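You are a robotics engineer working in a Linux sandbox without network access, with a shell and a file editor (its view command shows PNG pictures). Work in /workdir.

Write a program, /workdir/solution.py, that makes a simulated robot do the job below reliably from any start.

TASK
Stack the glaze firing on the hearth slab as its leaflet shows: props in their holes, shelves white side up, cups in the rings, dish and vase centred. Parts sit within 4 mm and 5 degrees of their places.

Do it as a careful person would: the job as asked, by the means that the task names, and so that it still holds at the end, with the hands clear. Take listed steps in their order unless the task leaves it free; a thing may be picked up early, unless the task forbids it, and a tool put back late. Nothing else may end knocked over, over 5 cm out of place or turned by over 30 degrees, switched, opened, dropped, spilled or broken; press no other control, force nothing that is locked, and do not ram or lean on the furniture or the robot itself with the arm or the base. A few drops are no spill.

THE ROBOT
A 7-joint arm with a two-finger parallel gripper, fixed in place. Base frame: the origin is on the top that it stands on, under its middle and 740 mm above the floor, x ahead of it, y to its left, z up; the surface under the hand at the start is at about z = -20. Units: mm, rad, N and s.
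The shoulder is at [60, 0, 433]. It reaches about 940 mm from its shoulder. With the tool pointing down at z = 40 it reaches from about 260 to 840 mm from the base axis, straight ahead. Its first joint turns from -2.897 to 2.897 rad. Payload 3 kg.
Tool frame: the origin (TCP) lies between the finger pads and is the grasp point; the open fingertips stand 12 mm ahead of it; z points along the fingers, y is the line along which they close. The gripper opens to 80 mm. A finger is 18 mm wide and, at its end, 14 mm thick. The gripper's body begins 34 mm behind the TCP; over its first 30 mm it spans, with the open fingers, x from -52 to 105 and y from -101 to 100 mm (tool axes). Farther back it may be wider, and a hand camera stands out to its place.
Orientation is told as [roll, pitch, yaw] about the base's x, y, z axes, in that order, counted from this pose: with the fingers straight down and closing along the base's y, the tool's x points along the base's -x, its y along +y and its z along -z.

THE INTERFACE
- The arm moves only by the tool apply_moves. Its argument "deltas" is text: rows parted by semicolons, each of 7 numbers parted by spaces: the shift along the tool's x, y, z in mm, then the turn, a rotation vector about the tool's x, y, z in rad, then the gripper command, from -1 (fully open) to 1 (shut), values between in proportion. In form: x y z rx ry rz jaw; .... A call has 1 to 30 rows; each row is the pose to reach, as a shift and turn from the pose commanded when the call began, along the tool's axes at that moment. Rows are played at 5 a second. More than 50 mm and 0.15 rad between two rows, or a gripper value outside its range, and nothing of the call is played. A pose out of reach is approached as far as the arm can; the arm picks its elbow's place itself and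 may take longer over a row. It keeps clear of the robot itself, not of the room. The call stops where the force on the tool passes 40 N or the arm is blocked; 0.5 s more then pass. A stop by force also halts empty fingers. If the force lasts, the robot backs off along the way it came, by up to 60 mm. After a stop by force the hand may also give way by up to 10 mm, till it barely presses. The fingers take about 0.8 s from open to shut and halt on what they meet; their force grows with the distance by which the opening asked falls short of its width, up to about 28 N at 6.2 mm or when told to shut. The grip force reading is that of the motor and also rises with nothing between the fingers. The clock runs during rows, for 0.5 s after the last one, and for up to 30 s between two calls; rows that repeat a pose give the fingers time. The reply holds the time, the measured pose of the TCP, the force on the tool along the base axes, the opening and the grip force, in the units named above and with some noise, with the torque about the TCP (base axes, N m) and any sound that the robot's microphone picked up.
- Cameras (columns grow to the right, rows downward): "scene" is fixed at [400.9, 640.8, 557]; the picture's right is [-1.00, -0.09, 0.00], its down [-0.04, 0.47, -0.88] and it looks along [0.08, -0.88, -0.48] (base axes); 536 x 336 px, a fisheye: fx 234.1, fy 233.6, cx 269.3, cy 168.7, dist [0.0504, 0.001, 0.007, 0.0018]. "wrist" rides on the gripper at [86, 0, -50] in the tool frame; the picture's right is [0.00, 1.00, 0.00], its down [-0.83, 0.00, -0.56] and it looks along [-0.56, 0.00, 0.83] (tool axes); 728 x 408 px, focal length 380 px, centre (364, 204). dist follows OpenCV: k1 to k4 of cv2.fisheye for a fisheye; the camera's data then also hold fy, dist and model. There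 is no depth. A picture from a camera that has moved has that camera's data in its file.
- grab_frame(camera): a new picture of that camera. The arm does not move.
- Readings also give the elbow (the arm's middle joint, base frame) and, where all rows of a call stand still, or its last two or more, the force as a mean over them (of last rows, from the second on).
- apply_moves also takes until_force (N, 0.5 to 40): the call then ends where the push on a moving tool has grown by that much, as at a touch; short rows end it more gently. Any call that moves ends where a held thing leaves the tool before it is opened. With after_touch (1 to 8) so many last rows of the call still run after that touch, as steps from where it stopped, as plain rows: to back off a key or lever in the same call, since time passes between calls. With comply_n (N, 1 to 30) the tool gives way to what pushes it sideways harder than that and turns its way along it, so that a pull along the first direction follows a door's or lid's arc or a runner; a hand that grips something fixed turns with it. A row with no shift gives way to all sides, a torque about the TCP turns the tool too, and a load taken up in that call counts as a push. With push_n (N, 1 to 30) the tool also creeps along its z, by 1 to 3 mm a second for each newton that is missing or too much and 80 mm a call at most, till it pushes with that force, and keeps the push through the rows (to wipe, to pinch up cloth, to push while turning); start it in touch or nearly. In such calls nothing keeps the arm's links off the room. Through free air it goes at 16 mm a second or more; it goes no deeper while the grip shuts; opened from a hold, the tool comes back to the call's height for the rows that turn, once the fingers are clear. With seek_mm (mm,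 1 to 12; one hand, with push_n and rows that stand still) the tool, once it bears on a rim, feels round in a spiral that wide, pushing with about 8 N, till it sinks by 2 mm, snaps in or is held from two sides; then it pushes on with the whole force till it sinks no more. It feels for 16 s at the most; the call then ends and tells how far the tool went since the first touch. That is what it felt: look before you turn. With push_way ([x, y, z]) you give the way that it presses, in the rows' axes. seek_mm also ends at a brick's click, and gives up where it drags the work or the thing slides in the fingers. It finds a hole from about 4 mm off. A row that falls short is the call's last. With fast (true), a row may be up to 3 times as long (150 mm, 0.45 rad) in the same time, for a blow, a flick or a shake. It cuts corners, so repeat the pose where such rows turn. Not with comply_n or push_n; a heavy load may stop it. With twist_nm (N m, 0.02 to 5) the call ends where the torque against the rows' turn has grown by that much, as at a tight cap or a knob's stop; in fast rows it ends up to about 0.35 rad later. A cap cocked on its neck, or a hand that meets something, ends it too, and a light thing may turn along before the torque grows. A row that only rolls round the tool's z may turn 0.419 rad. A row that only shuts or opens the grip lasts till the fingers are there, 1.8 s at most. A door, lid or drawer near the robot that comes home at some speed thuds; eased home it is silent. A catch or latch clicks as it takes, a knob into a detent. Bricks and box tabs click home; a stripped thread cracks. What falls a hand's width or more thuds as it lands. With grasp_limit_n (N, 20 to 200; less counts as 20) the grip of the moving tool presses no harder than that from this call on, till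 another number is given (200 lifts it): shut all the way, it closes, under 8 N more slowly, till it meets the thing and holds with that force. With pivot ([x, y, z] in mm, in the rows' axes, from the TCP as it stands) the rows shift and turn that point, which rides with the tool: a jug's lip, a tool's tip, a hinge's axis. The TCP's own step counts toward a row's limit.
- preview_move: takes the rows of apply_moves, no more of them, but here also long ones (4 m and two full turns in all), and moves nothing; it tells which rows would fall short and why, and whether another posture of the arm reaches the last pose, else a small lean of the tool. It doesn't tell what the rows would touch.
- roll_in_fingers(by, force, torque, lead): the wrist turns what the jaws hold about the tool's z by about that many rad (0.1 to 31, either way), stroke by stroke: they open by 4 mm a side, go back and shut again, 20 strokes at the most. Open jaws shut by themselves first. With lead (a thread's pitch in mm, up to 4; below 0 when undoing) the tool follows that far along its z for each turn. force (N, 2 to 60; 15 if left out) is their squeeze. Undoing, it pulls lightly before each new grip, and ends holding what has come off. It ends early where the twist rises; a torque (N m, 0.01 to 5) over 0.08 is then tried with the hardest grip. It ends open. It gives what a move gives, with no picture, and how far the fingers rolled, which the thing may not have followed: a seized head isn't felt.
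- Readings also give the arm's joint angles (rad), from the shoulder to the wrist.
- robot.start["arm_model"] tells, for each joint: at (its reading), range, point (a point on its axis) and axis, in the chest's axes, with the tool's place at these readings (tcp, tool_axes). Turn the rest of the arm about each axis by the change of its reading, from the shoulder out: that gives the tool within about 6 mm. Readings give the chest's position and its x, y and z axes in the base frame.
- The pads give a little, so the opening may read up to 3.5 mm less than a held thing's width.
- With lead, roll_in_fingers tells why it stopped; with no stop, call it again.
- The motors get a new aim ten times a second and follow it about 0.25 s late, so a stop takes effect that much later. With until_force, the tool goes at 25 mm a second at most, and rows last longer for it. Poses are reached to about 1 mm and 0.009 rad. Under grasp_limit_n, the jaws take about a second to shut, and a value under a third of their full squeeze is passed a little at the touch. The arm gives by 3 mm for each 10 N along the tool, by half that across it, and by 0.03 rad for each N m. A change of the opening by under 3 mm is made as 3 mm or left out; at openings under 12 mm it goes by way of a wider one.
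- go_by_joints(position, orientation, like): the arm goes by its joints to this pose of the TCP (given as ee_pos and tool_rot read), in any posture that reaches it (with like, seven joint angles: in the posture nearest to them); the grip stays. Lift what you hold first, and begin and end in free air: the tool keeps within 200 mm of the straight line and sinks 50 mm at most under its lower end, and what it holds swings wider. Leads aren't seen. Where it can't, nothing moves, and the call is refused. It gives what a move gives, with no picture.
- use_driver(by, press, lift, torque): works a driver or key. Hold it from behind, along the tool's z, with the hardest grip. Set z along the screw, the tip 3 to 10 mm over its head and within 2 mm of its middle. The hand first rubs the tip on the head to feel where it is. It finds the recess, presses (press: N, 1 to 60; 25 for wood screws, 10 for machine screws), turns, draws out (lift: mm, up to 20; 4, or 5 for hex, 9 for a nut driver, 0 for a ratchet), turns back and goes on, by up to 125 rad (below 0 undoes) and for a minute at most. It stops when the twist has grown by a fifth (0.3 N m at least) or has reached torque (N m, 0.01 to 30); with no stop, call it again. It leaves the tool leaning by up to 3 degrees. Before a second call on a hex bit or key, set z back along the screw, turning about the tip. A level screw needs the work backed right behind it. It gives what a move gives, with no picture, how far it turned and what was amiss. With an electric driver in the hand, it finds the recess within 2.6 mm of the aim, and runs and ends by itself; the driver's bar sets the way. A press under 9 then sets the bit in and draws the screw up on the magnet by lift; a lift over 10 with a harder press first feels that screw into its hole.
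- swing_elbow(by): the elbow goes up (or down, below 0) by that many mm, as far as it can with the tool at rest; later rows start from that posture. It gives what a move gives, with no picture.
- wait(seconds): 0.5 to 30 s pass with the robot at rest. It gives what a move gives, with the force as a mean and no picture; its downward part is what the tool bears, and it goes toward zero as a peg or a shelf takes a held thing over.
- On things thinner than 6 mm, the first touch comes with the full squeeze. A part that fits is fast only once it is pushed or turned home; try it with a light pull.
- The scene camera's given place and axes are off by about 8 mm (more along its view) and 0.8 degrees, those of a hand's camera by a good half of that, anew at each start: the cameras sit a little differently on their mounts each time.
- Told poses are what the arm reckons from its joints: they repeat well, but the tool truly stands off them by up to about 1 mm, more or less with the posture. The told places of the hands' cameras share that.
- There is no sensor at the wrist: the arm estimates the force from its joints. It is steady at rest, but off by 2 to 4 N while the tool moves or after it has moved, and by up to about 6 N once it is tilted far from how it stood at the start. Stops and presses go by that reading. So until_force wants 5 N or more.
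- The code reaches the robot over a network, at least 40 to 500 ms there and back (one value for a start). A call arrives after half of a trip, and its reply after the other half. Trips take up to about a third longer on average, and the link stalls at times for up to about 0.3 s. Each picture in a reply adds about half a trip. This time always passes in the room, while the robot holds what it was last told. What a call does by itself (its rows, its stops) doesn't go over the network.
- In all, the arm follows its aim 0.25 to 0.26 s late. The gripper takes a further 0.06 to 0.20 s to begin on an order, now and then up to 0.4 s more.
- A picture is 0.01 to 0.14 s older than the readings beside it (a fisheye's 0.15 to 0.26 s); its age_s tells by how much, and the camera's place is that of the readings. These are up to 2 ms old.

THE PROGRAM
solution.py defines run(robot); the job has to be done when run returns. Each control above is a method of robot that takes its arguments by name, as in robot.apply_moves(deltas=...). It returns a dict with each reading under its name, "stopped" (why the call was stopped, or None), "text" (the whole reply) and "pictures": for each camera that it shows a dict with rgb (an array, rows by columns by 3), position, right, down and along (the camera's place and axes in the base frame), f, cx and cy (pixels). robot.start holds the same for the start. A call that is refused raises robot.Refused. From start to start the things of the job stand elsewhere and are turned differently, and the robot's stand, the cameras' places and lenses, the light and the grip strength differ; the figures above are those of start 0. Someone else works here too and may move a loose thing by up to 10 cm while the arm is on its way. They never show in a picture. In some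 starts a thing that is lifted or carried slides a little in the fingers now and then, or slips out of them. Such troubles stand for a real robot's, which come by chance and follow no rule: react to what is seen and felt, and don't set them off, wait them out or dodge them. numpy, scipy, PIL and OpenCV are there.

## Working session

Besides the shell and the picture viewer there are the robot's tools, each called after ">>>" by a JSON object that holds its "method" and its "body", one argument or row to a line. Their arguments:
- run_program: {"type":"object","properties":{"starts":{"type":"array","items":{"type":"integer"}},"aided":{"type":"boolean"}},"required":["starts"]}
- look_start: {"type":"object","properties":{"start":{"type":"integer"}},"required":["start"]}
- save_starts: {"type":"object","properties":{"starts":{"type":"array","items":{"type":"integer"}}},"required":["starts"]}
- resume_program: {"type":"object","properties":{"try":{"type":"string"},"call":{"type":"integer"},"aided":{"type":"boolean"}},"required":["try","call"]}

Start 0 reads:
t: 0.0
ee_pos: [192.0, 519.3, 294.6]
tool_rot: [0.0, 0.0, 0.0]
ft_force: [0.0, 0.0, 0.0]
torque: [0.0, 0.0, 0.0]
gripper_width: 80.0
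finger_force: 0.0
joint angles: [1.295, 0.155, 0.028, 2.257, -0.007, 0.731, 1.326]
elbow: [93.1, 126.1, 732.9]
chest position: [0.1, 0.1, 433.1]
chest axes: [[1.0, 0.0, 0.0], [0.0, 1.0, 0.0], [0.0, 0.0, 1.0]]
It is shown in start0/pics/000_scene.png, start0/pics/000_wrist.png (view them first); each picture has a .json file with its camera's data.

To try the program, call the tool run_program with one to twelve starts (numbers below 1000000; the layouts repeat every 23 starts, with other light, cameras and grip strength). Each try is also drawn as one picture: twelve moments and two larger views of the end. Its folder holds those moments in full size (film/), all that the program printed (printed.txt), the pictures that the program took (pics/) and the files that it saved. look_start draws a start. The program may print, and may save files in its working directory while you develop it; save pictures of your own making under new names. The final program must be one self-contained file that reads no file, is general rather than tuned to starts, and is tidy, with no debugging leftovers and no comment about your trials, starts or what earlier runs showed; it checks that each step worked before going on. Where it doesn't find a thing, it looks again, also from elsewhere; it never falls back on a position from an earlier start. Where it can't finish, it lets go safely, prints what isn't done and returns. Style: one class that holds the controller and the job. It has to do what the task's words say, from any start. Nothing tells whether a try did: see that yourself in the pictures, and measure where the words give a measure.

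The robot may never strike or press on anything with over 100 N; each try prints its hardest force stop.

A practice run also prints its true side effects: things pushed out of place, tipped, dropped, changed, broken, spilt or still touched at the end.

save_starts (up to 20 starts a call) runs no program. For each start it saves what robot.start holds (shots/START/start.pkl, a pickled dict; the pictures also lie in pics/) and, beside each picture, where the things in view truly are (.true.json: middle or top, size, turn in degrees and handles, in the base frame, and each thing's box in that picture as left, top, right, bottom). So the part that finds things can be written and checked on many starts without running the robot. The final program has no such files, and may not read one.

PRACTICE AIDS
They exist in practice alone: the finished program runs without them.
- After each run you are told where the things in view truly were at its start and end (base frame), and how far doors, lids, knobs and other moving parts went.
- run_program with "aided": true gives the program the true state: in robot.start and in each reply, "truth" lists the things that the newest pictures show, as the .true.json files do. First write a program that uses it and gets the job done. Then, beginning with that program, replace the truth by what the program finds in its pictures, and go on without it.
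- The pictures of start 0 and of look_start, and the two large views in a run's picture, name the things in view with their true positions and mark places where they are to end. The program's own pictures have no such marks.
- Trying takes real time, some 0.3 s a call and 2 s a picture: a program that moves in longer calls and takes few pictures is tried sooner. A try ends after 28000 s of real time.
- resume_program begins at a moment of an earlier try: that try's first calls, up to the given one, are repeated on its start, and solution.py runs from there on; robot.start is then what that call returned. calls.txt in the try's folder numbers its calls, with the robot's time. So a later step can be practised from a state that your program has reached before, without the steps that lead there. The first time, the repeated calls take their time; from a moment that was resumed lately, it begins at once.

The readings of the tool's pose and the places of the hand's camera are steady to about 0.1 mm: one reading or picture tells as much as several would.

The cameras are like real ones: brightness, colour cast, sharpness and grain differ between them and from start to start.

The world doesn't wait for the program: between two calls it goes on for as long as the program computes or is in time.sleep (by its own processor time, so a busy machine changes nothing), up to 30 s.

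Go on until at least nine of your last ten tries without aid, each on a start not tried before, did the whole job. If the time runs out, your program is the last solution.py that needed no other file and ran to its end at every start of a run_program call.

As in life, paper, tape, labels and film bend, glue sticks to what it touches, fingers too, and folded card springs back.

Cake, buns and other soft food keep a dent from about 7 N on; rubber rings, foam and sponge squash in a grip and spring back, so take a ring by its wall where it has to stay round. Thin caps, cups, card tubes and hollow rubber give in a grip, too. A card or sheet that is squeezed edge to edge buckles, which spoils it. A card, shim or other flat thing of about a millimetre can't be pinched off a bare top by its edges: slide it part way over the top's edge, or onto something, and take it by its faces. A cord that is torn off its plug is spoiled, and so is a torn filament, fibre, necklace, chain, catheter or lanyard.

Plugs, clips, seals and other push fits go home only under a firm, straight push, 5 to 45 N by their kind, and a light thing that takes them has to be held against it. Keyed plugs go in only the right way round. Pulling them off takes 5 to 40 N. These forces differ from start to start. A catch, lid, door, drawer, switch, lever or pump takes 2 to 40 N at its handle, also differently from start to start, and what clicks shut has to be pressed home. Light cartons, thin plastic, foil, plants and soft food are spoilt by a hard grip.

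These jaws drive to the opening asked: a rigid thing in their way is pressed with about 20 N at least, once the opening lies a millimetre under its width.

```bash
cd /workdir; ls -laR . | head -50; cat start0/pics/*.json; nproc; python3 -c "import cv2, scipy, numpy; print(cv2.__version__, scipy.__version__, numpy.__version__)"
```

```text
.:
total 16
drwxr-xr-x  4 agent agent 4096 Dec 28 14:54 .
drwxr-xr-x 22 root  root  4096 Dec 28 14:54 ..
drwxr-xr-x  2 agent agent 4096 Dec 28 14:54 pics
drwxr-xr-x  3 agent agent 4096 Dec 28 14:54 start0

./pics:
total 8
drwxr-xr-x 2 agent agent 4096 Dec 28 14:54 .
drwxr-xr-x 4 agent agent 4096 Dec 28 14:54 ..

./start0:
total 12
drwxr-xr-x 3 agent agent 4096 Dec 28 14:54 .
drwxr-xr-x 4 agent agent 4096 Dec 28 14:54 ..
drwxr-xr-x 2 agent agent 4096 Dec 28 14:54 pics

./start0/pics:
total 812
drwxr-xr-x 2 agent agent   4096 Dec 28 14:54 .
drwxr-xr-x 3 agent agent   4096 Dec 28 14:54 ..
-rw-r--r-- 1 agent agent    268 Jan  1  1970 000_scene.json
-rw-r--r-- 1 agent agent 341716 Jan  1  1970 000_scene.png
-rw-r--r-- 1 agent agent    193 Jan  1  1970 000_wrist.json
-rw-r--r-- 1 agent agent 467856 Jan  1  1970 000_wrist.png
{"position": [400.9, 640.8, 557.0], "right": [-0.9957, -0.0928, 0.0], "down": [-0.0442, 0.4743, -0.8793], "along": [0.0816, -0.8755, -0.4763], "f": 234.1, "cx": 269.3, "cy": 168.7, "fy": 233.6, "dist": [0.0504, 0.001, 0.007, 0.0018], "model": "fisheye", "age_s": 0.17}{"position": [106.1, 520.6, 344.6], "right": [-0.0002, 1.0, 0.0005], "down": [0.8265, -0.0001, 0.5628], "along": [0.5628, 0.0005, -0.8265], "f": 380.4, "cx": 364.0, "cy": 204.0, "age_s": 0.039}2
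4.12.0 1.16.1 2.3.5
```

View /workdir/start0/pics/000_scene.png

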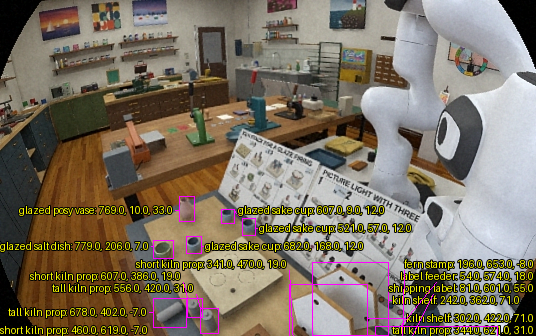

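View /workdir/start0/pics/000_wrist.png

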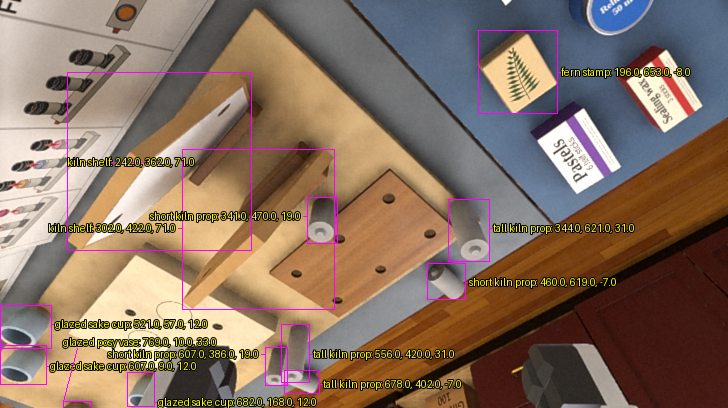

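>>> {"method": "save_starts", "body": {
  "starts": [0,1,2,3,4,5,6,7,8,9,10,11]
}}

```text
shots/0: start.pkl, pics/000_scene.true.json, pics/000_wrist.true.json
shots/1: start.pkl, pics/000_scene.true.json, pics/000_wrist.true.json
shots/2: start.pkl, pics/000_scene.true.json, pics/000_wrist.true.json
shots/3: start.pkl, pics/000_scene.true.json, pics/000_wrist.true.json
shots/4: start.pkl, pics/000_scene.true.json, pics/000_wrist.true.json
shots/5: start.pkl, pics/000_scene.true.json, pics/000_wrist.true.json
shots/6: start.pkl, pics/000_scene.true.json, pics/000_wrist.true.json
shots/7: start.pkl, pics/000_scene.true.json, pics/000_wrist.true.json
shots/8: start.pkl, pics/000_scene.true.json, pics/000_wrist.true.json
shots/9: start.pkl, pics/000_scene.true.json, pics/000_wrist.true.json
shots/10: start.pkl, pics/000_scene.true.json, pics/000_wrist.true.json
shots/11: start.pkl, pics/000_scene.true.json, pics/000_wrist.true.json
```

>>> {"method": "look_start", "body": {
  "start": 1
}}

```text
t: 0.0
ee_pos: [473.5, -104.2, 285.2]
tool_rot: [0.0, 0.002, 0.002]
ft_force: [0.0, 0.0, 0.0]
torque: [0.0, 0.0, 0.0]
gripper_width: 80.0
finger_force: 0.1
joint angles: [0.744, -0.199, -1.023, 2.62, -0.284, 0.648, -0.042]
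elbow: [93.0, -66.1, 750.8]
chest position: [0.1, -0.0, 433.0]
chest axes: [[1.0, 0.0, 0.0], [0.0, 1.0, 0.0], [0.0, 0.0, 1.0]]
pictures: runs/002_start1/pics/000_scene.png, runs/002_start1/pics/000_wrist.png
```

```bash
cd /workdir; ls -R shots/0 runs; cat shots/0/pics/000_scene.true.json; echo; cat shots/0/pics/000_wrist.true.json; python3 -c "
import pickle
d=pickle.load(open('shots/0/start.pkl','rb'))
for k,v in d.items():
    if k=='pictures':
        for c,p in v.items(): print(c,{a:(b.shape if hasattr(b,'shape') else b) for a,b in p.items()})
    else: print(k,repr(v))
"
```

```text
runs:
002_start1

runs/002_start1:
pics

runs/002_start1/pics:
000_scene.json
000_scene.png
000_wrist.json
000_wrist.png

shots/0:
pics
start.pkl

shots/0/pics:
000_scene.json
000_scene.png
000_scene.true.json
000_wrist.json
000_wrist.png
000_wrist.true.json
{"time_s": 0.0, "things": [{"name": "tall kiln prop", "centre": [678.0, 402.0, -7.0], "size": [27.0, 27.0, 78.0], "yaw": -39.0, "tilt": 90, "foot_top_z": [-25.0, 12.0], "box": [153, 298, 186, 327]}, {"name": "tall kiln prop", "centre": [556.0, 420.0, 31.0], "size": [27.0, 27.0, 78.0], "yaw": 7.0, "tilt": 0, "foot_top_z": [-8.0, 70.0], "box": [200, 308, 218, 333]}, {"name": "tall kiln prop", "centre": [344.0, 621.0, 31.0], "size": [27.0, 27.0, 78.0], "yaw": 10.0, "tilt": 0, "foot_top_z": [-8.0, 70.0], "box": [289, 415, 309, 432]}, {"name": "glazed sake cup", "centre": [521.0, 57.0, 12.0], "size": [44.0, 42.0, 40.0], "yaw": 126.0, "tilt": 0, "foot_top_z": [-8.0, 32.0], "box": [242, 218, 255, 235]}, {"name": "glazed sake cup", "centre": [607.0, 9.0, 12.0], "size": [44.0, 42.0, 40.0], "yaw": -141.0, "tilt": 0, "foot_top_z": [-8.0, 32.0], "box": [221, 209, 234, 223]}, {"name": "glazed sake cup", "centre": [682.0, 168.0, 12.0], "size":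 [44.0, 42.0, 40.0], "yaw": -147.0, "tilt": 0, "foot_top_z": [-8.0, 32.0], "box": [186, 236, 201, 253]}, {"name": "kiln shelf", "centre": [302.0, 422.0, 71.0], "size": [159.0, 184.0, 10.0], "yaw": 141.0, "tilt": 80, "foot_top_z": [-47.0, 190.0], "box": [289, 284, 367, 360]}, {"name": "short kiln prop", "centre": [607.0, 386.0, 19.0], "size": [27.0, 27.0, 53.0], "yaw": -50.0, "tilt": 0, "foot_top_z": [-8.0, 45.0], "box": [187, 298, 202, 317]}, {"name": "short kiln prop", "centre": [460.0, 619.0, -7.0], "size": [27.0, 27.0, 53.0], "yaw": -47.0, "tilt": 90, "foot_top_z": [-25.0, 12.0], "box": [221, 406, 251, 431]}, {"name": "short kiln prop", "centre": [341.0, 470.0, 19.0], "size": [27.0, 27.0, 53.0], "yaw": -134.0, "tilt": 0, "foot_top_z": [-8.0, 45.0], "box": [293, 344, 309, 362]}, {"name": "glazed salt dish", "centre": [779.0, 206.0, 7.0], "size": [57.0, 54.0, 30.0], "yaw": 41.0, "tilt": 0, "foot_top_z": [-8.0, 22.0], "box": [153, 240, 173, 258]}, {"name": "kiln shelf", "centre": [242.0, 362.0, 71.0], "size": [159.0, 184.0, 10.0], "yaw": 141.0, "tilt": 80, "foot_top_z": [-47.0, 190.0], "box": [312, 262, 388, 335]}, {"name": "glazed posy vase", "centre": [769.0, 10.0, 33.0], "size": [54.0, 51.0, 82.0], "yaw": -84.0, "tilt": 0, "foot_top_z": [-8.0, 75.0], "box": [179, 196, 194, 221]}, {"name": "shipping label", "centre": [81.0, 601.0, 55.0], "size": [60.0, 90.0, 0.0], "yaw": 135.0, "tilt": 0, "foot_top_z": [54.0, 56.0], "box": [399, 362, 467, 440]}, {"name": "label feeder", "centre": [54.0, 574.0, 18.0], "size": [120.0, 118.0, 75.0], "yaw": 135.0, "tilt": 0, "foot_top_z": [-20.0, 55.0], "box": [375, 326, 497, 445]}, {"name": "fern stamp", "centre": [196.0, 653.0, -8.0], "size": [44.0, 56.0, 24.0], "yaw": 131.0, "tilt": 0, "foot_top_z": [-20.0, 4.0], "box": [351, 415, 400,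 450]}]}
{"time_s": 0.0, "things": [{"name": "tall kiln prop", "centre": [678.0, 402.0, -7.0], "size": [27.0, 27.0, 78.0], "yaw": -39.0, "tilt": 90, "foot_top_z": [-25.0, 12.0], "box": [284, 370, 319, 393]}, {"name": "tall kiln prop", "centre": [556.0, 420.0, 31.0], "size": [27.0, 27.0, 78.0], "yaw": 7.0, "tilt": 0, "foot_top_z": [-8.0, 70.0], "box": [281, 324, 309, 382]}, {"name": "tall kiln prop", "centre": [344.0, 621.0, 31.0], "size": [27.0, 27.0, 78.0], "yaw": 10.0, "tilt": 0, "foot_top_z": [-8.0, 70.0], "box": [448, 199, 489, 261]}, {"name": "glazed sake cup", "centre": [521.0, 57.0, 12.0], "size": [44.0, 42.0, 40.0], "yaw": 126.0, "tilt": 0, "foot_top_z": [-8.0, 32.0], "box": [0, 305, 51, 348]}, {"name": "glazed sake cup", "centre": [607.0, 9.0, 12.0], "size": [44.0, 42.0, 40.0], "yaw": -141.0, "tilt": 0, "foot_top_z": [-8.0, 32.0], "box": [0, 345, 46, 384]}, {"name": "glazed sake cup", "centre": [682.0, 168.0, 12.0], "size": [44.0, 42.0, 40.0], "yaw": -147.0, "tilt": 0, "foot_top_z": [-8.0, 32.0], "box": [127, 372, 154, 406]}, {"name": "kiln shelf", "centre": [302.0, 422.0, 71.0], "size": [159.0, 184.0, 10.0], "yaw": 141.0, "tilt": 80, "foot_top_z": [-47.0, 190.0], "box": [182, 149, 334, 309]}, {"name": "short kiln prop", "centre": [607.0, 386.0, 19.0], "size": [27.0, 27.0, 53.0], "yaw": -50.0, "tilt": 0, "foot_top_z": [-8.0, 45.0], "box": [265, 347, 287, 385]}, {"name": "short kiln prop", "centre": [460.0, 619.0, -7.0], "size": [27.0, 27.0, 53.0], "yaw": -47.0, "tilt": 90, "foot_top_z": [-25.0, 12.0], "box": [427, 263, 465, 299]}, {"name": "short kiln prop", "centre": [341.0, 470.0, 19.0], "size": [27.0, 27.0, 53.0], "yaw": -134.0, "tilt": 0, "foot_top_z": [-8.0, 45.0], "box": [307, 197, 337, 243]}, {"name": "glazed salt dish", "centre": [779.0, 206.0, 7.0], "size":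 [57.0, 54.0, 30.0], "yaw": 41.0, "tilt": 0, "foot_top_z": [-8.0, 22.0]}, {"name": "kiln shelf", "centre": [242.0, 362.0, 71.0], "size": [159.0, 184.0, 10.0], "yaw": 141.0, "tilt": 80, "foot_top_z": [-47.0, 190.0], "box": [67, 72, 251, 250]}, {"name": "glazed posy vase", "centre": [769.0, 10.0, 33.0], "size": [54.0, 51.0, 82.0], "yaw": -84.0, "tilt": 0, "foot_top_z": [-8.0, 75.0], "box": [63, 401, 91, 408]}, {"name": "shipping label", "centre": [81.0, 601.0, 55.0], "size": [60.0, 90.0, 0.0], "yaw": 135.0, "tilt": 0, "foot_top_z": [54.0, 56.0]}, {"name": "label feeder", "centre": [54.0, 574.0, 18.0], "size": [120.0, 118.0, 75.0], "yaw": 135.0, "tilt": 0, "foot_top_z": [-20.0, 55.0]}, {"name": "fern stamp", "centre": [196.0, 653.0, -8.0], "size": [44.0, 56.0, 24.0], "yaw": 131.0, "tilt": 0, "foot_top_z": [-20.0, 4.0], "box": [478, 30, 557, 113]}]}stopped None
text 't: 0.0\nee_pos: [192.0, 519.3, 294.6]\ntool_rot: [0.0, 0.0, 0.0]\nft_force: [0.0, 0.0, 0.0]\ntorque: [0.0, 0.0, 0.0]\ngripper_width: 80.0\nfinger_force: 0.0\njoint angles: [1.295, 0.155, 0.028, 2.257, -0.007, 0.731, 1.326]\nelbow: [93.1, 126.1, 732.9]\nchest position: [0.1, 0.1, 433.1]\nchest axes: [[1.0, 0.0, 0.0], [0.0, 1.0, 0.0], [0.0, 0.0, 1.0]]'
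t 0.0
ee_pos [192.0, 519.3, 294.6]
tool_rot [0.0, 0.0, 0.0]
ft_force [0.0, 0.0, 0.0]
torque [0.0, 0.0, 0.0]
gripper_width 80.0
finger_force 0.0
joint angles [1.295, 0.155, 0.028, 2.257, -0.007, 0.731, 1.326]
elbow [93.1, 126.1, 732.9]
chest position [0.1, 0.1, 433.1]
chest axes [[1.0, 0.0, 0.0], [0.0, 1.0, 0.0], [0.0, 0.0, 1.0]]
scene {'position': (3,), 'right': (3,), 'down': (3,), 'along': (3,), 'f': 234.1, 'cx': 269.3, 'cy': 168.7, 'fy': 233.6, 'dist': (4,), 'model': 'fisheye', 'age_s': 0.17, 'rgb': (336, 536, 3)}
wrist {'position': (3,), 'right': (3,), 'down': (3,), 'along': (3,), 'f': 380.4, 'cx': 364.0, 'cy': 204.0, 'age_s': 0.039, 'rgb': (408, 728, 3)}
arm_model {'at': [1.29486, 0.15499, 0.02705, 2.25601, -0.00681, 0.73129, 1.3261], 'range': [[-2.86234, 2.86234], [-1.72788, 1.72788], [-2.86234, 2.86234], [0.10472, 3.03687], [-2.86234, 2.86234], [-0.57596, 3.12414], [-3.64774, 2.07694]], 'point': [[60.0, 0.0, 0.0], [60.0, 0.0, 0.0], [73.3, 46.9, 312.2], [93.3, 125.9, 299.5], [170.8, 434.1, 68.6], [170.8, 434.1, 68.6], [192.1, 519.4, -38.5]], 'axis': [[0.0, 0.0, 1.0], [-0.9622, 0.2725, 0.0], [0.0421, 0.1485, 0.988], [-0.9691, 0.2467, 0.0042], [0.1616, 0.6475, -0.7447], [-0.9703, 0.2418, -0.0003], [0.0001, -0.0007, -1.0]], 'slides': [False, False, False, False, False, False, False], 'tcp': [192.1, 519.3, -138.5], 'tool_axes': [[-1.0, -0.0005, -0.0001], [-0.0005, 1.0, -0.0007], [0.0001, -0.0007, -1.0]]}
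```

View /workdir/runs/002_start1/pics/000_scene.png

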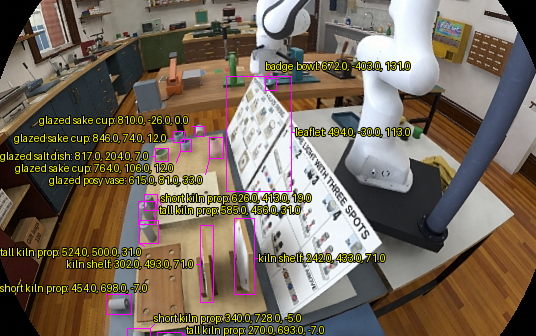

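View /workdir/runs/002_start1/pics/000_wrist.png

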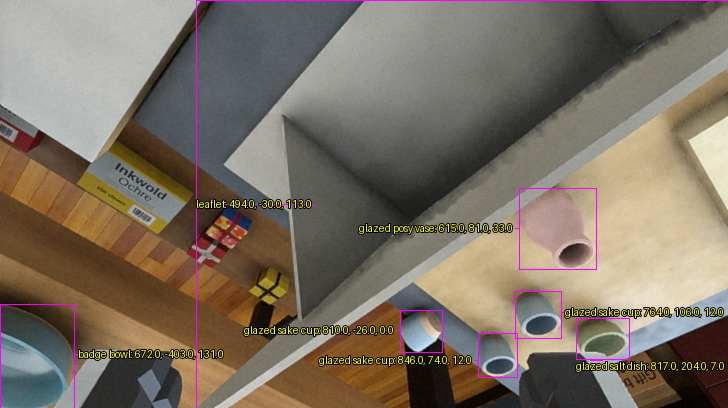

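```bash
cd /workdir; mkdir -p tmp; cat > tmp/mont.py <<'E'
import sys,cv2,numpy as np
def mont(files,out,cols=2,scale=1.0):
    ims=[cv2.imread(f) for f in files]
    ims=[cv2.resize(i,None,fx=scale,fy=scale,interpolation=cv2.INTER_CUBIC if scale>1 else cv2.INTER_AREA) for i in ims]
    h=max(i.shape[0] for i in ims);w=max(i.shape[1] for i in ims)
    rows=(len(ims)+cols-1)//cols
    M=np.zeros((rows*h,cols*w,3),np.uint8)
    for k,i in enumerate(ims):
        M[k//cols*h:k//cols*h+i.shape[0],k%cols*w:k%cols*w+i.shape[1]]=i
        cv2.putText(M,files[k][-28:],(k%cols*w+3,k//cols*h+14),0,0.45,(0,255,255),1)
    cv2.imwrite(out,M)
if __name__=='__main__':
    mont(sys.argv[4:],sys.argv[1],int(sys.argv[2]),float(sys.argv[3]))
E
python3 tmp/mont.py tmp/m1.png 3 1.2 shots/{0,1,2,3,4,5,6,7,8,9,10,11}/pics/000_scene.png; python3 tmp/mont.py tmp/m2.png 3 0.9 shots/{0,1,2,3,4,5,6,7,8,9,10,11}/pics/000_wrist.png
```

```text
(no output)
```

View /workdir/tmp/m1.png

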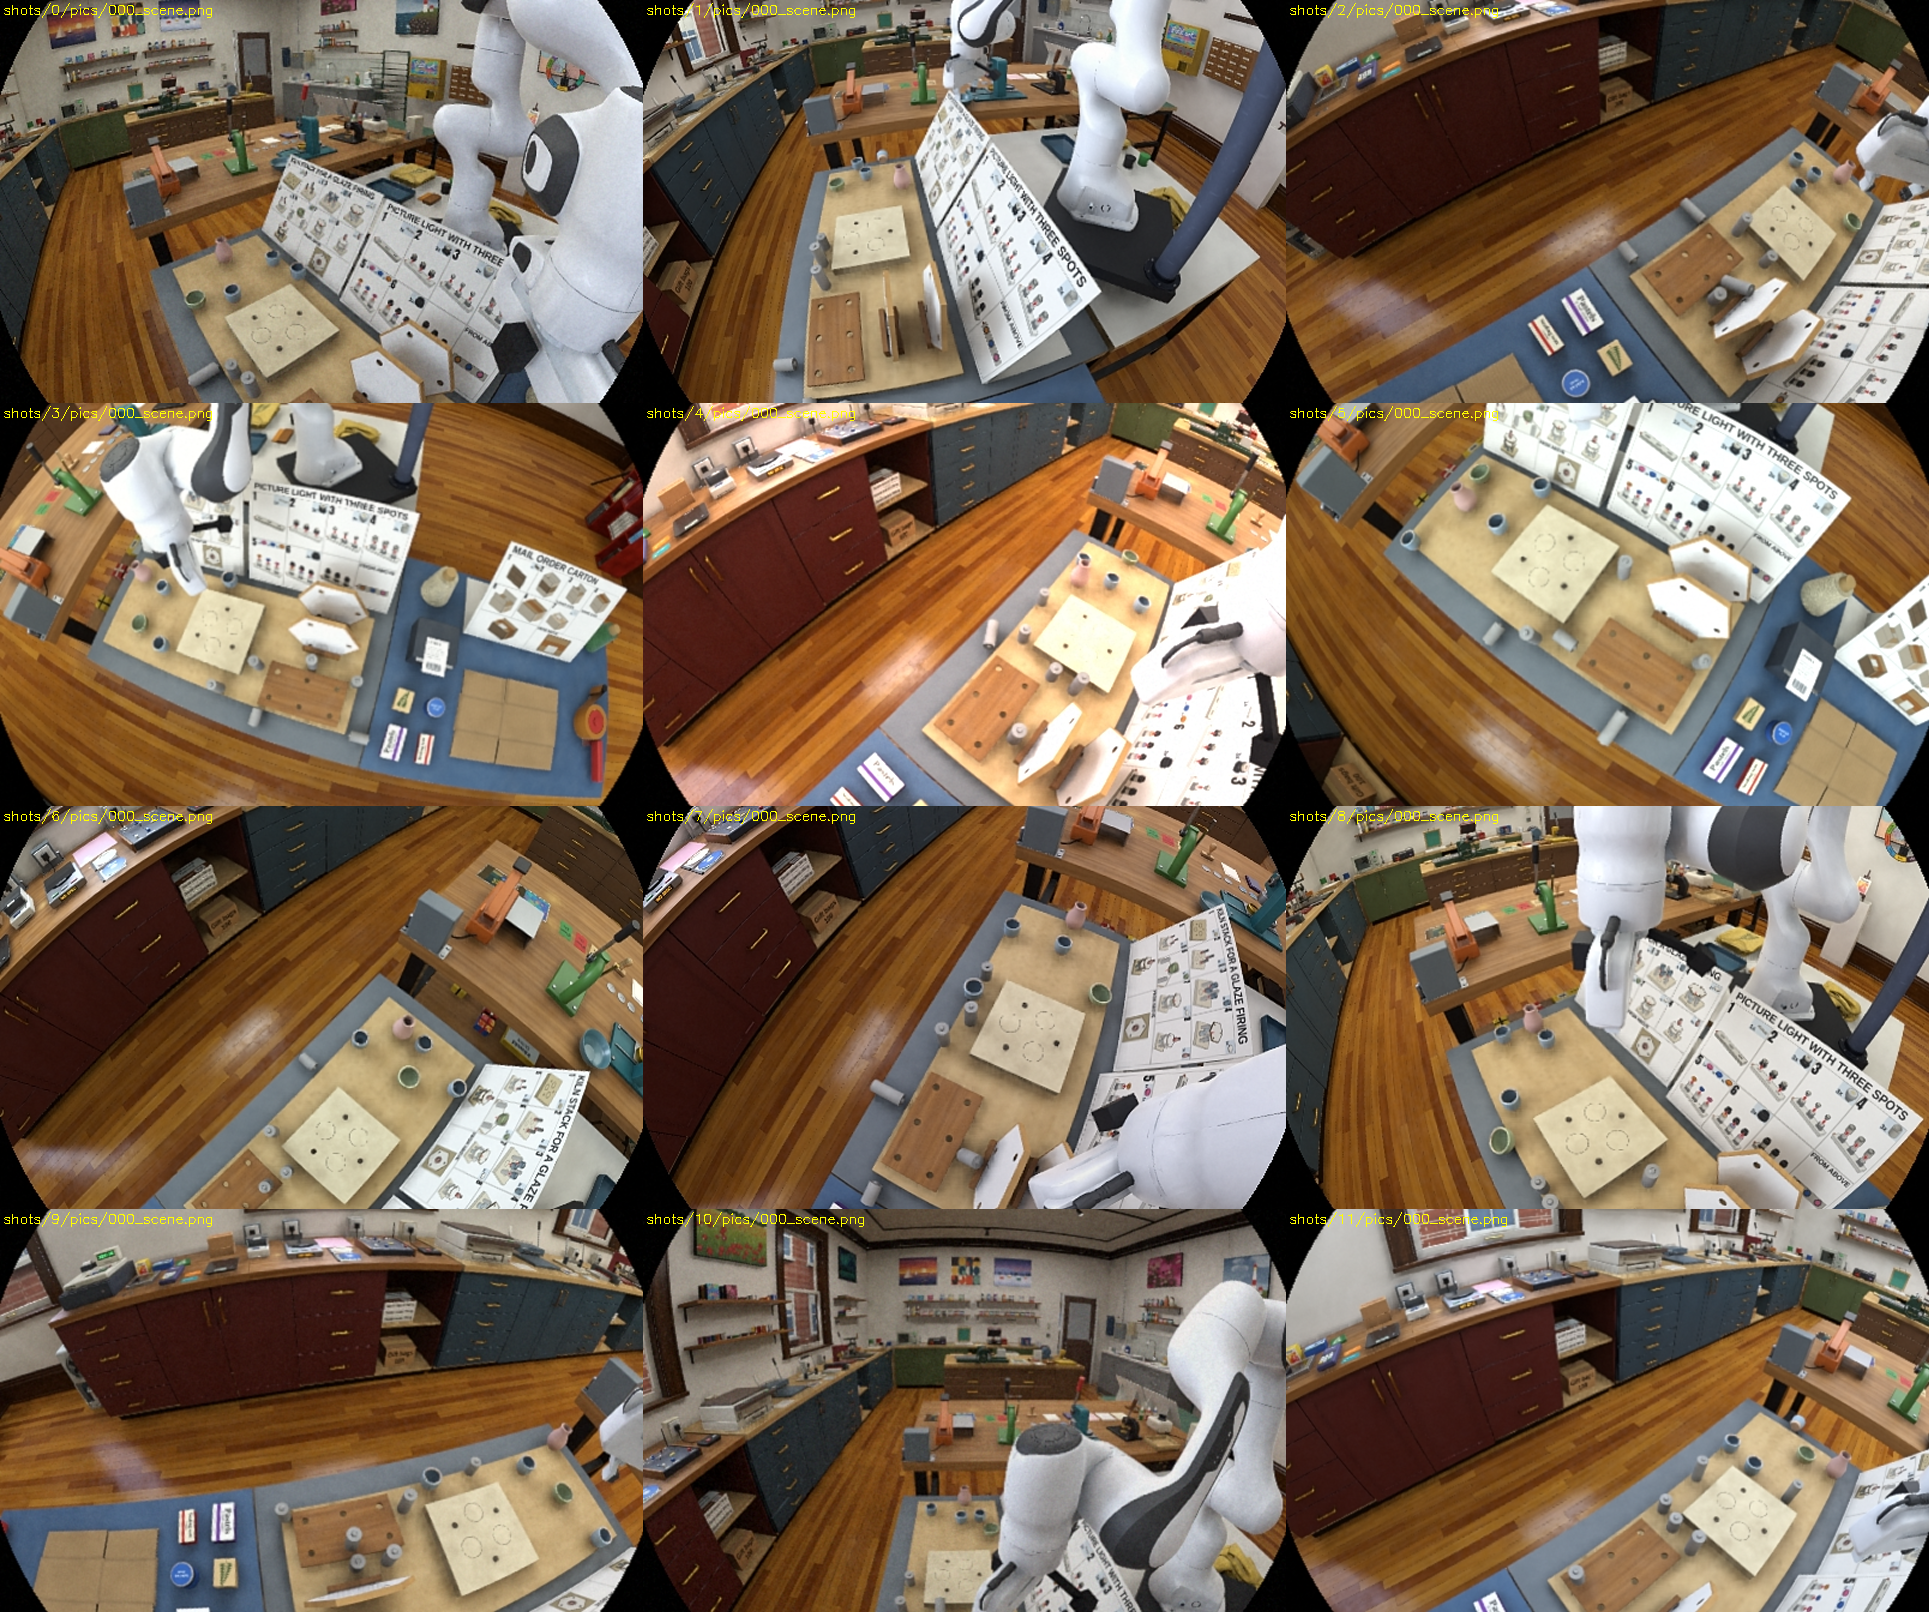

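View /workdir/tmp/m2.png

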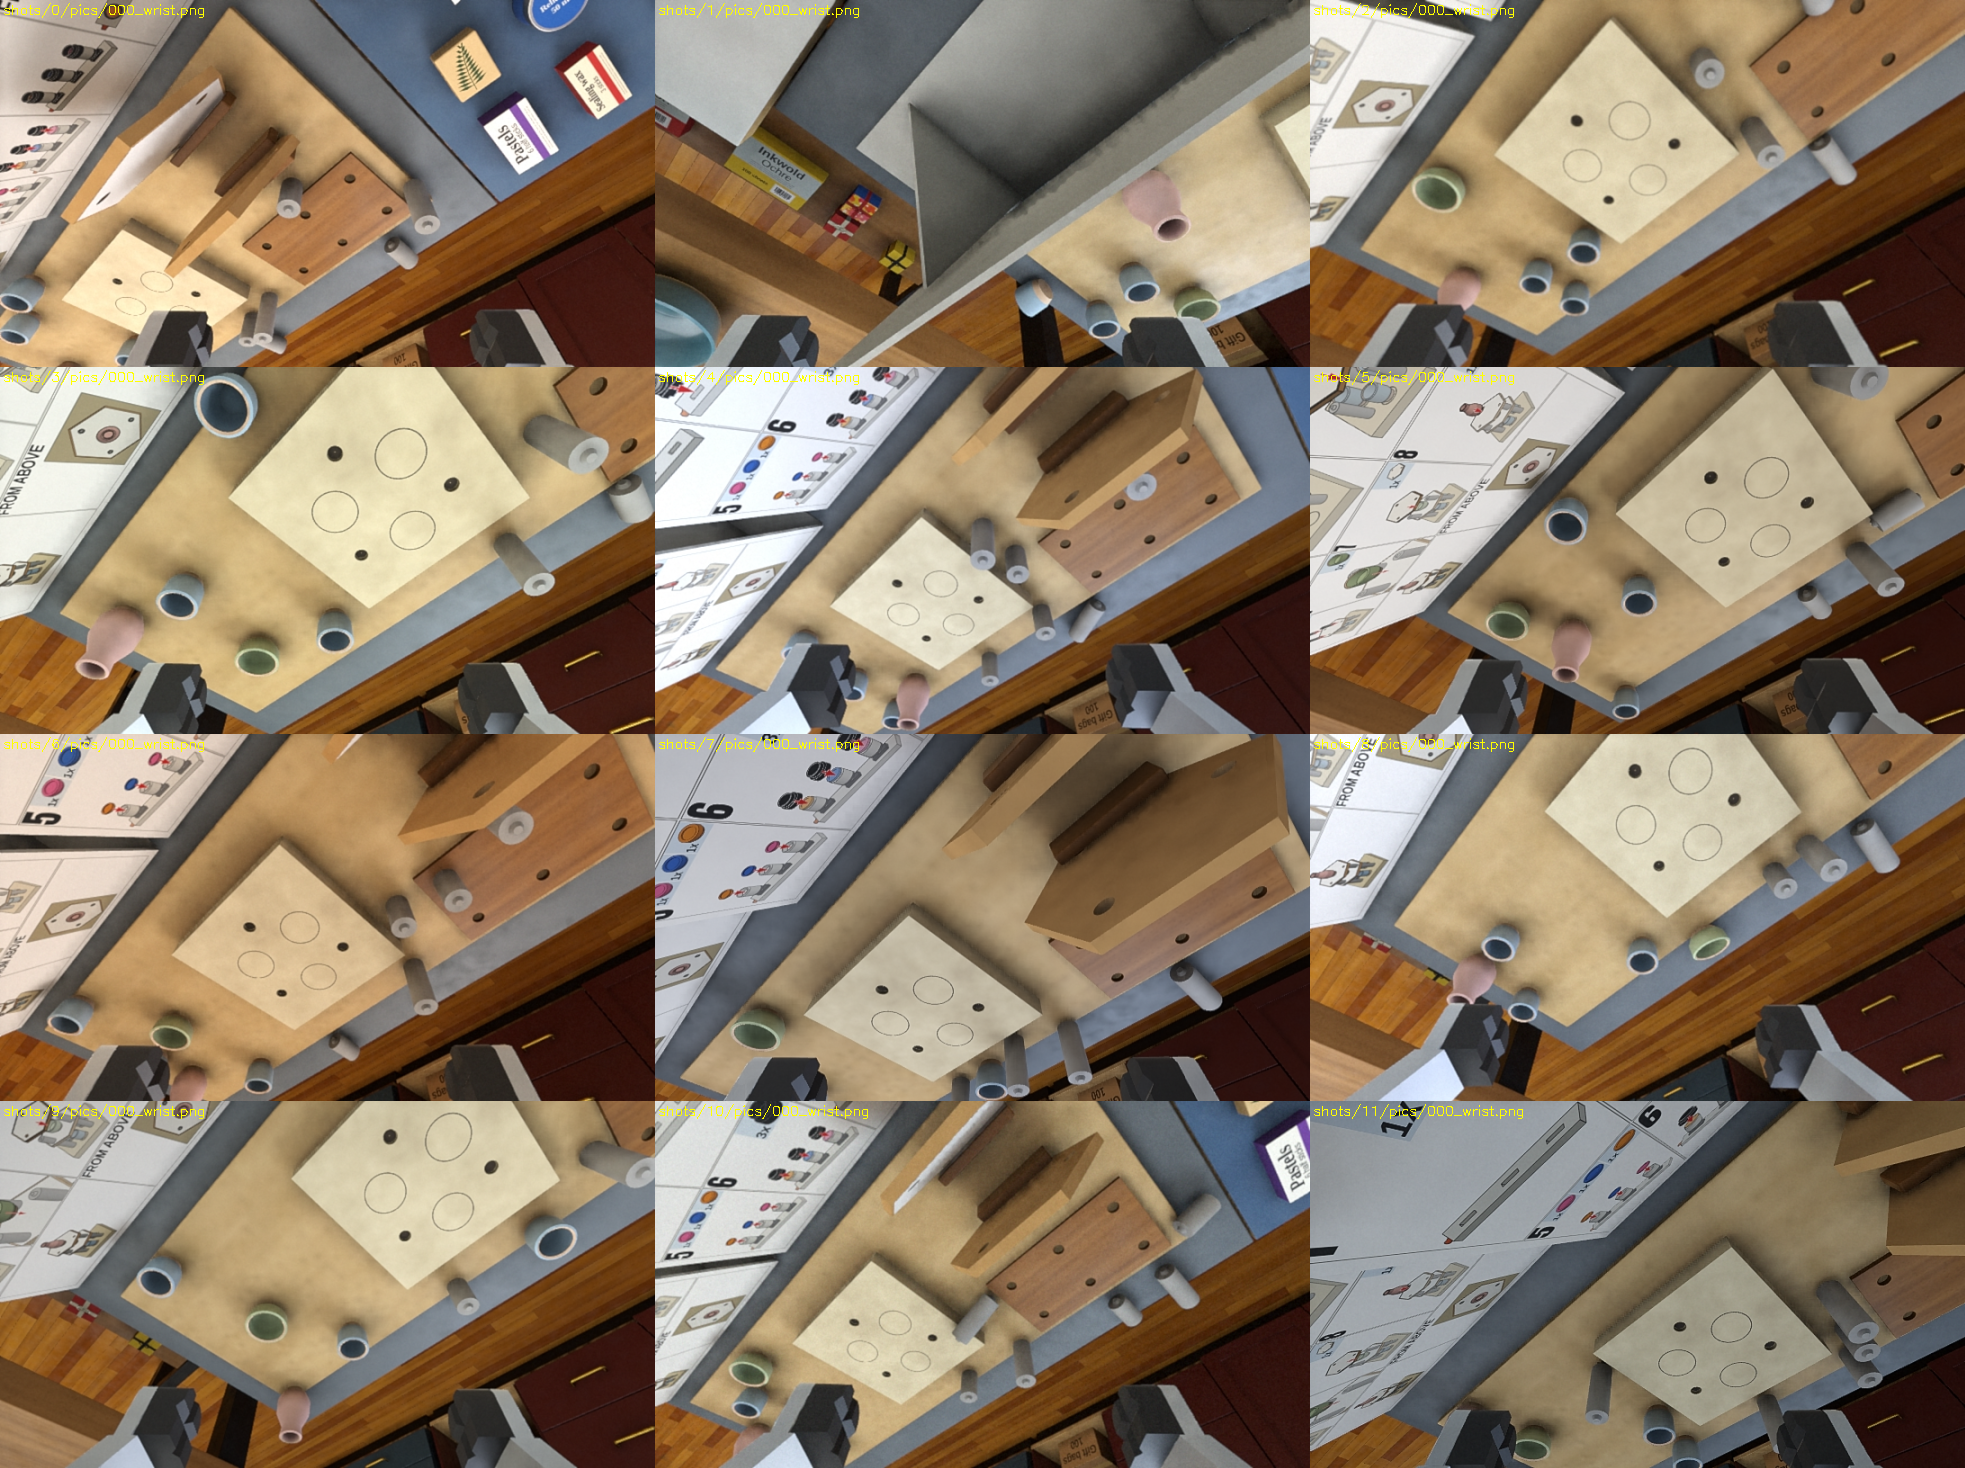

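>>> {"method": "save_starts", "body": {
  "starts": [12,13,14,15,16,17,18,19,20,21,22,23,24,46]
}}

```text
shots/12: start.pkl, pics/000_scene.true.json, pics/000_wrist.true.json
shots/13: start.pkl, pics/000_scene.true.json, pics/000_wrist.true.json
shots/14: start.pkl, pics/000_scene.true.json, pics/000_wrist.true.json
shots/15: start.pkl, pics/000_scene.true.json, pics/000_wrist.true.json
shots/16: start.pkl, pics/000_scene.true.json, pics/000_wrist.true.json
shots/17: start.pkl, pics/000_scene.true.json, pics/000_wrist.true.json
shots/18: start.pkl, pics/000_scene.true.json, pics/000_wrist.true.json
shots/19: start.pkl, pics/000_scene.true.json, pics/000_wrist.true.json
shots/20: start.pkl, pics/000_scene.true.json, pics/000_wrist.true.json
shots/21: start.pkl, pics/000_scene.true.json, pics/000_wrist.true.json
shots/22: start.pkl, pics/000_scene.true.json, pics/000_wrist.true.json
shots/23: start.pkl, pics/000_scene.true.json, pics/000_wrist.true.json
shots/24: start.pkl, pics/000_scene.true.json, pics/000_wrist.true.json
shots/46: start.pkl, pics/000_scene.true.json, pics/000_wrist.true.json
```

```bash
cd /workdir; cat > tmp/dump.py <<'E'
import json,sys,pickle
for s in sys.argv[1:]:
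    T={}
    for c in('scene','wrist'):
        for t in json.load(open(f'shots/{s}/pics/000_{c}.true.json'))['things']:
            T[(t['name'],tuple(t['centre']))]=t
    d=pickle.load(open(f'shots/{s}/start.pkl','rb'))
    print('==',s,d['ee_pos'],d['tool_rot'], d['pictures']['scene']['position'])
    for k in sorted(T):
        t=T[k]
        if any(w in k[0] for w in('kiln','glazed','leaf','slab','hearth')):
            print('  ',k[0].split()[0 if 'prop' in k[0] else -1],[int(v) for v in t['centre']],int(t['yaw']),t['tilt'], t['size'] if 'leaf' in k[0] else '',end=';')
    print()
E
python3 tmp/dump.py 0 1 2 3 4 5 6 7 8 9 10 11
```

```text
== 0 [192.0, 519.3, 294.6] [0.0, 0.0, 0.0] [400.9 640.8 557. ]
   vase [769, 10, 33] -84 0 ;   cup [521, 57, 12] 126 0 ;   cup [607, 9, 12] -141 0 ;   cup [682, 168, 12] -147 0 ;   dish [779, 206, 7] 41 0 ;   shelf [242, 362, 71] 141 80 ;   shelf [302, 422, 71] 141 80 ;   short [341, 470, 19] -134 0 ;   short [460, 619, -7] -47 90 ;   short [607, 386, 19] -50 0 ;   tall [344, 621, 31] 10 0 ;   tall [556, 420, 31] 7 0 ;   tall [678, 402, -7] -39 90 ;
== 1 [473.5, -104.2, 285.2] [0.0, 0.002, 0.002] [ 53.9 642.9 555.4]
   vase [615, 81, 33] 95 0 ;   cup [764, 106, 12] -155 0 ;   cup [810, -26, 0] 45 88 ;   cup [846, 74, 12] -66 0 ;   dish [817, 204, 7] -108 0 ;   shelf [242, 433, 71] 141 80 ;   shelf [302, 493, 71] 141 80 ;   leaflet [494, -30, 113] 136 0 [420.0, 193.0, 265.0];   short [340, 728, -5] 44 95 ;   short [454, 698, -7] 135 90 ;   short [626, 413, 19] 148 0 ;   tall [270, 693, -7] 45 90 ;   tall [524, 500, 31] -94 0 ;   tall [585, 456, 31] 10 0 ;
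== 2 [490.6, 269.9, 317.7] [0.0, 0.0, 0.0] [225.9 651.  553.4]
   vase [834, 4, 33] -109 0 ;   cup [750, 201, 12] 52 0 ;   cup [813, 123, 12] 102 0 ;   cup [864, 175, 12] 20 0 ;   dish [655, 29, 7] -117 0 ;   slab [605, 251, 5] 135 0 ;   board [608, 254, 1] 135 0 ;   shelf [312, 362, 71] 141 80 ;   shelf [372, 422, 71] 141 80 ;   leaflet [252, 209, 113] 135 0 [420.0, 193.0, 265.0];   short [408, 469, 19] -176 0 ;   short [492, 660, -7] -45 90 ;   short [506, 342, 19] 158 0 ;   tall [434, 425, 26] 29 46 ;   tall [581, 407, 31] 39 0 ;   tall [627, 516, -5] -46 92 ;
== 3 [488.0, 275.4, 256.3] [0.0, -0.002, 0.0] [398.1 646.4 712.3]
   vase [711, 18, 33] -47 0 ;   cup [452, 194, 12] -45 0 ;   cup [656, 108, 12] 71 0 ;   cup [714, 282, 12] 142 0 ;   dish [767, 181, 7] -46 0 ;   slab [534, 322, 5] 135 0 ;   board [537, 325, 1] 135 0 ;   shelf [242, 432, 71] 141 80 ;   shelf [302, 493, 71] 141 80 ;   leaflet [181, 280, 113] 135 0 [420.0, 193.0, 265.0];   short [280, 621, 19] -151 0 ;   short [342, 746, -7] 45 90 ;   short [546, 577, -5] -39 95 ;   tall [353, 525, 31] -151 0 ;   tall [478, 462, 31] 27 0 ;   tall [598, 468, 31] 74 0 ;
== 4 [287.3, 391.2, 306.6] [0.0, 0.0, 0.0] [226.6 649.5 553.9]
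   vase [735, 275, 33] 53 0 ;   cup [622, 115, 12] -47 0 ;   cup [718, 175, 12] -140 0 ;   cup [808, 233, 12] -51 0 ;   dish [822, 47, 7] -78 0 ;   slab [534, 322, 5] 135 0 ;   board [537, 325, 1] 135 0 ;   shelf [242, 433, 71] 141 80 ;   shelf [302, 493, 71] 141 80 ;   leaflet [181, 280, 113] 135 0 [420.0, 193.0, 265.0];   short [457, 435, 19] 108 0 ;   short [561, 479, 19] 72 0 ;   short [669, 404, 19] 0 0 ;   tall [333, 541, 31] -169 0 ;   tall [418, 392, 31] -118 0 ;   tall [586, 552, -7] 73 90 ;
== 5 [369.9, 281.6, 298.6] [0.0, 0.0, 0.0] [399.4 647.3 551.9]
   vase [667, 182, 33] -48 0 ;   cup [471, 198, 12] -43 0 ;   cup [583, 277, 12] -109 0 ;   cup [825, 255, 12] 149 0 ;   dish [633, 97, 7] 130 0 ;   slab [463, 392, 5] 135 0 ;   board [467, 396, 1] 135 0 ;   shelf [171, 503, 71] 141 80 ;   shelf [231, 563, 71] 141 80 ;   leaflet [424, 46, 113] 134 0 [420.0, 193.0, 265.0];   short [214, 662, 19] 173 0 ;   short [466, 565, 5] 44 90 ;   short [617, 524, -7] -48 90 ;   tall [325, 449, 31] -119 0 ;   tall [407, 752, -7] 134 90 ;   tall [527, 549, 31] 112 0 ;
== 6 [208.9, 503.7, 288.2] [0.0, 0.0, 0.0] [404.6 499.9 712.5]
   vase [677, 280, 33] -152 0 ;   cup [503, 155, 12] 102 0 ;   cup [631, 229, 12] -50 0 ;   cup [654, 399, 12] -80 0 ;   dish [546, 283, 7] 59 0 ;   slab [393, 463, 5] 135 0 ;   board [396, 467, 1] 135 0 ;   shelf [100, 574, 71] 141 80 ;   shelf [160, 634, 71] 141 80 ;   leaflet [40, 422, 113] 135 0 [420.0, 193.0, 265.0];   short [300, 640, 21] -175 0 ;   short [334, 591, 19] -171 0 ;   short [606, 538, -7] -45 90 ;   tall [88, 797, -7] 42 90 ;   tall [217, 661, 31] 116 0 ;   tall [429, 624, 31] -8 0 ;
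== 7 [331.5, 354.0, 246.9] [0.0, 0.0, 0.0] [404.5 498.5 552.7]
   vase [843, 10, 33] 171 0 ;   cup [709, 369, 12] 117 0 ;   cup [767, 97, 12] -41 0 ;   cup [861, 205, 12] -41 0 ;   dish [603, 78, 7] 26 0 ;   slab [569, 286, 5] 135 0 ;   board [573, 290, 1] 135 0 ;   shelf [277, 397, 71] 141 80 ;   shelf [337, 457, 71] 141 80 ;   leaflet [217, 245, 113] 135 0 [420.0, 193.0, 265.0];   short [358, 698, -7] -131 90 ;   short [373, 494, 18] 128 40 ;   short [745, 324, 19] -14 0 ;   tall [546, 613, -7] -43 90 ;   tall [618, 468, 31] 9 0 ;   tall [645, 399, 31] -125 0 ;
== 8 [434.7, 353.2, 334.1] [0.0, 0.0, 0.0] [401.4 642.2 555.1]
   vase [705, 112, 33] -68 0 ;   cup [647, 163, 12] -114 0 ;   cup [670, 360, 12] 61 0 ;   cup [776, 172, 12] 132 0 ;   dish [654, 454, 2] 30 29 ;   slab [463, 392, 5] 135 0 ;   board [467, 396, 1] 135 0 ;   shelf [171, 503, 71] 141 80 ;   shelf [231, 563, 71] 141 80 ;   leaflet [111, 351, 113] 135 0 [420.0, 193.0, 265.0];   short [223, 771, -6] 44 90 ;   short [290, 585, 19] 127 0 ;   short [546, 527, 19] 56 0 ;   tall [352, 478, 31] -16 0 ;   tall [510, 561, 31] 109 0 ;   tall [513, 646, -7] 136 90 ;
== 9 [514.8, 218.7, 319.1] [0.0, 0.0, 0.0] [226.1 504.  554.4]
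   vase [911, 164, 33] -125 0 ;   cup [599, 474, 12] 113 0 ;   cup [657, 10, 12] 17 0 ;   cup [766, 255, 12] 88 0 ;   dish [735, 136, 7] -64 0 ;   slab [534, 322, 5] 135 0 ;   board [537, 325, 1] 135 0 ;   shelf [242, 432, 71] 141 80 ;   shelf [302, 493, 71] 141 80 ;   leaflet [483, -41, 113] 133 0 [420.0, 193.0, 265.0];   short [353, 525, 19] 147 0 ;   short [361, 702, 19] -143 0 ;   short [683, 393, 19] 90 0 ;   tall [385, 555, 33] 135 0 ;   tall [394, 479, 31] -120 0 ;   tall [512, 501, 31] 28 0 ;
== 10 [335.4, 389.3, 325.5] [0.0, 0.0, 0.0] [226.6 642.6 718.5]
   vase [856, -38, 33] 130 0 ;   cup [742, -3, 12] 57 0 ;   cup [787, 53, 12] -101 0 ;   cup [903, 101, 12] -168 0 ;   dish [666, 25, 7] -63 0 ;   board [608, 254, 1] 135 0 ;   shelf [312, 362, 71] 141 80 ;   shelf [372, 422, 71] 141 80 ;   leaflet [252, 209, 113] 135 0 [420.0, 193.0, 265.0];   short [408, 640, 1] 162 112 ;   short [557, 594, -7] 136 90 ;   short [694, 368, 19] -98 0 ;   tall [515, 656, -7] -44 90 ;   tall [553, 379, 19] 110 65 ;   tall [626, 449, 31] 167 0 ;
== 11 [332.8, 305.2, 256.3] [0.0, 0.0, 0.0] [228.  650.8 555.3]
   vase [673, 65, 33] 2 0 ;   cup [677, 334, 12] 79 0 ;   cup [752, 380, 12] 136 0 ;   cup [875, 109, 0] -129 88 ;   dish [728, 146, 7] -98 0 ;   slab [534, 392, 5] 135 0 ;   board [537, 396, 1] 135 0 ;   shelf [242, 503, 71] 141 80 ;   shelf [302, 563, 71] 141 80 ;   leaflet [181, 351, 113] 135 0 [420.0, 193.0, 265.0];   short [378, 732, 21] 135 0 ;   short [508, 552, 19] 146 0 ;   short [552, 571, 19] -136 0 ;   tall [457, 515, 31] 48 0 ;   tall [585, 257, 31] -170 0 ;   tall [646, 486, 31] -100 0 ;
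```

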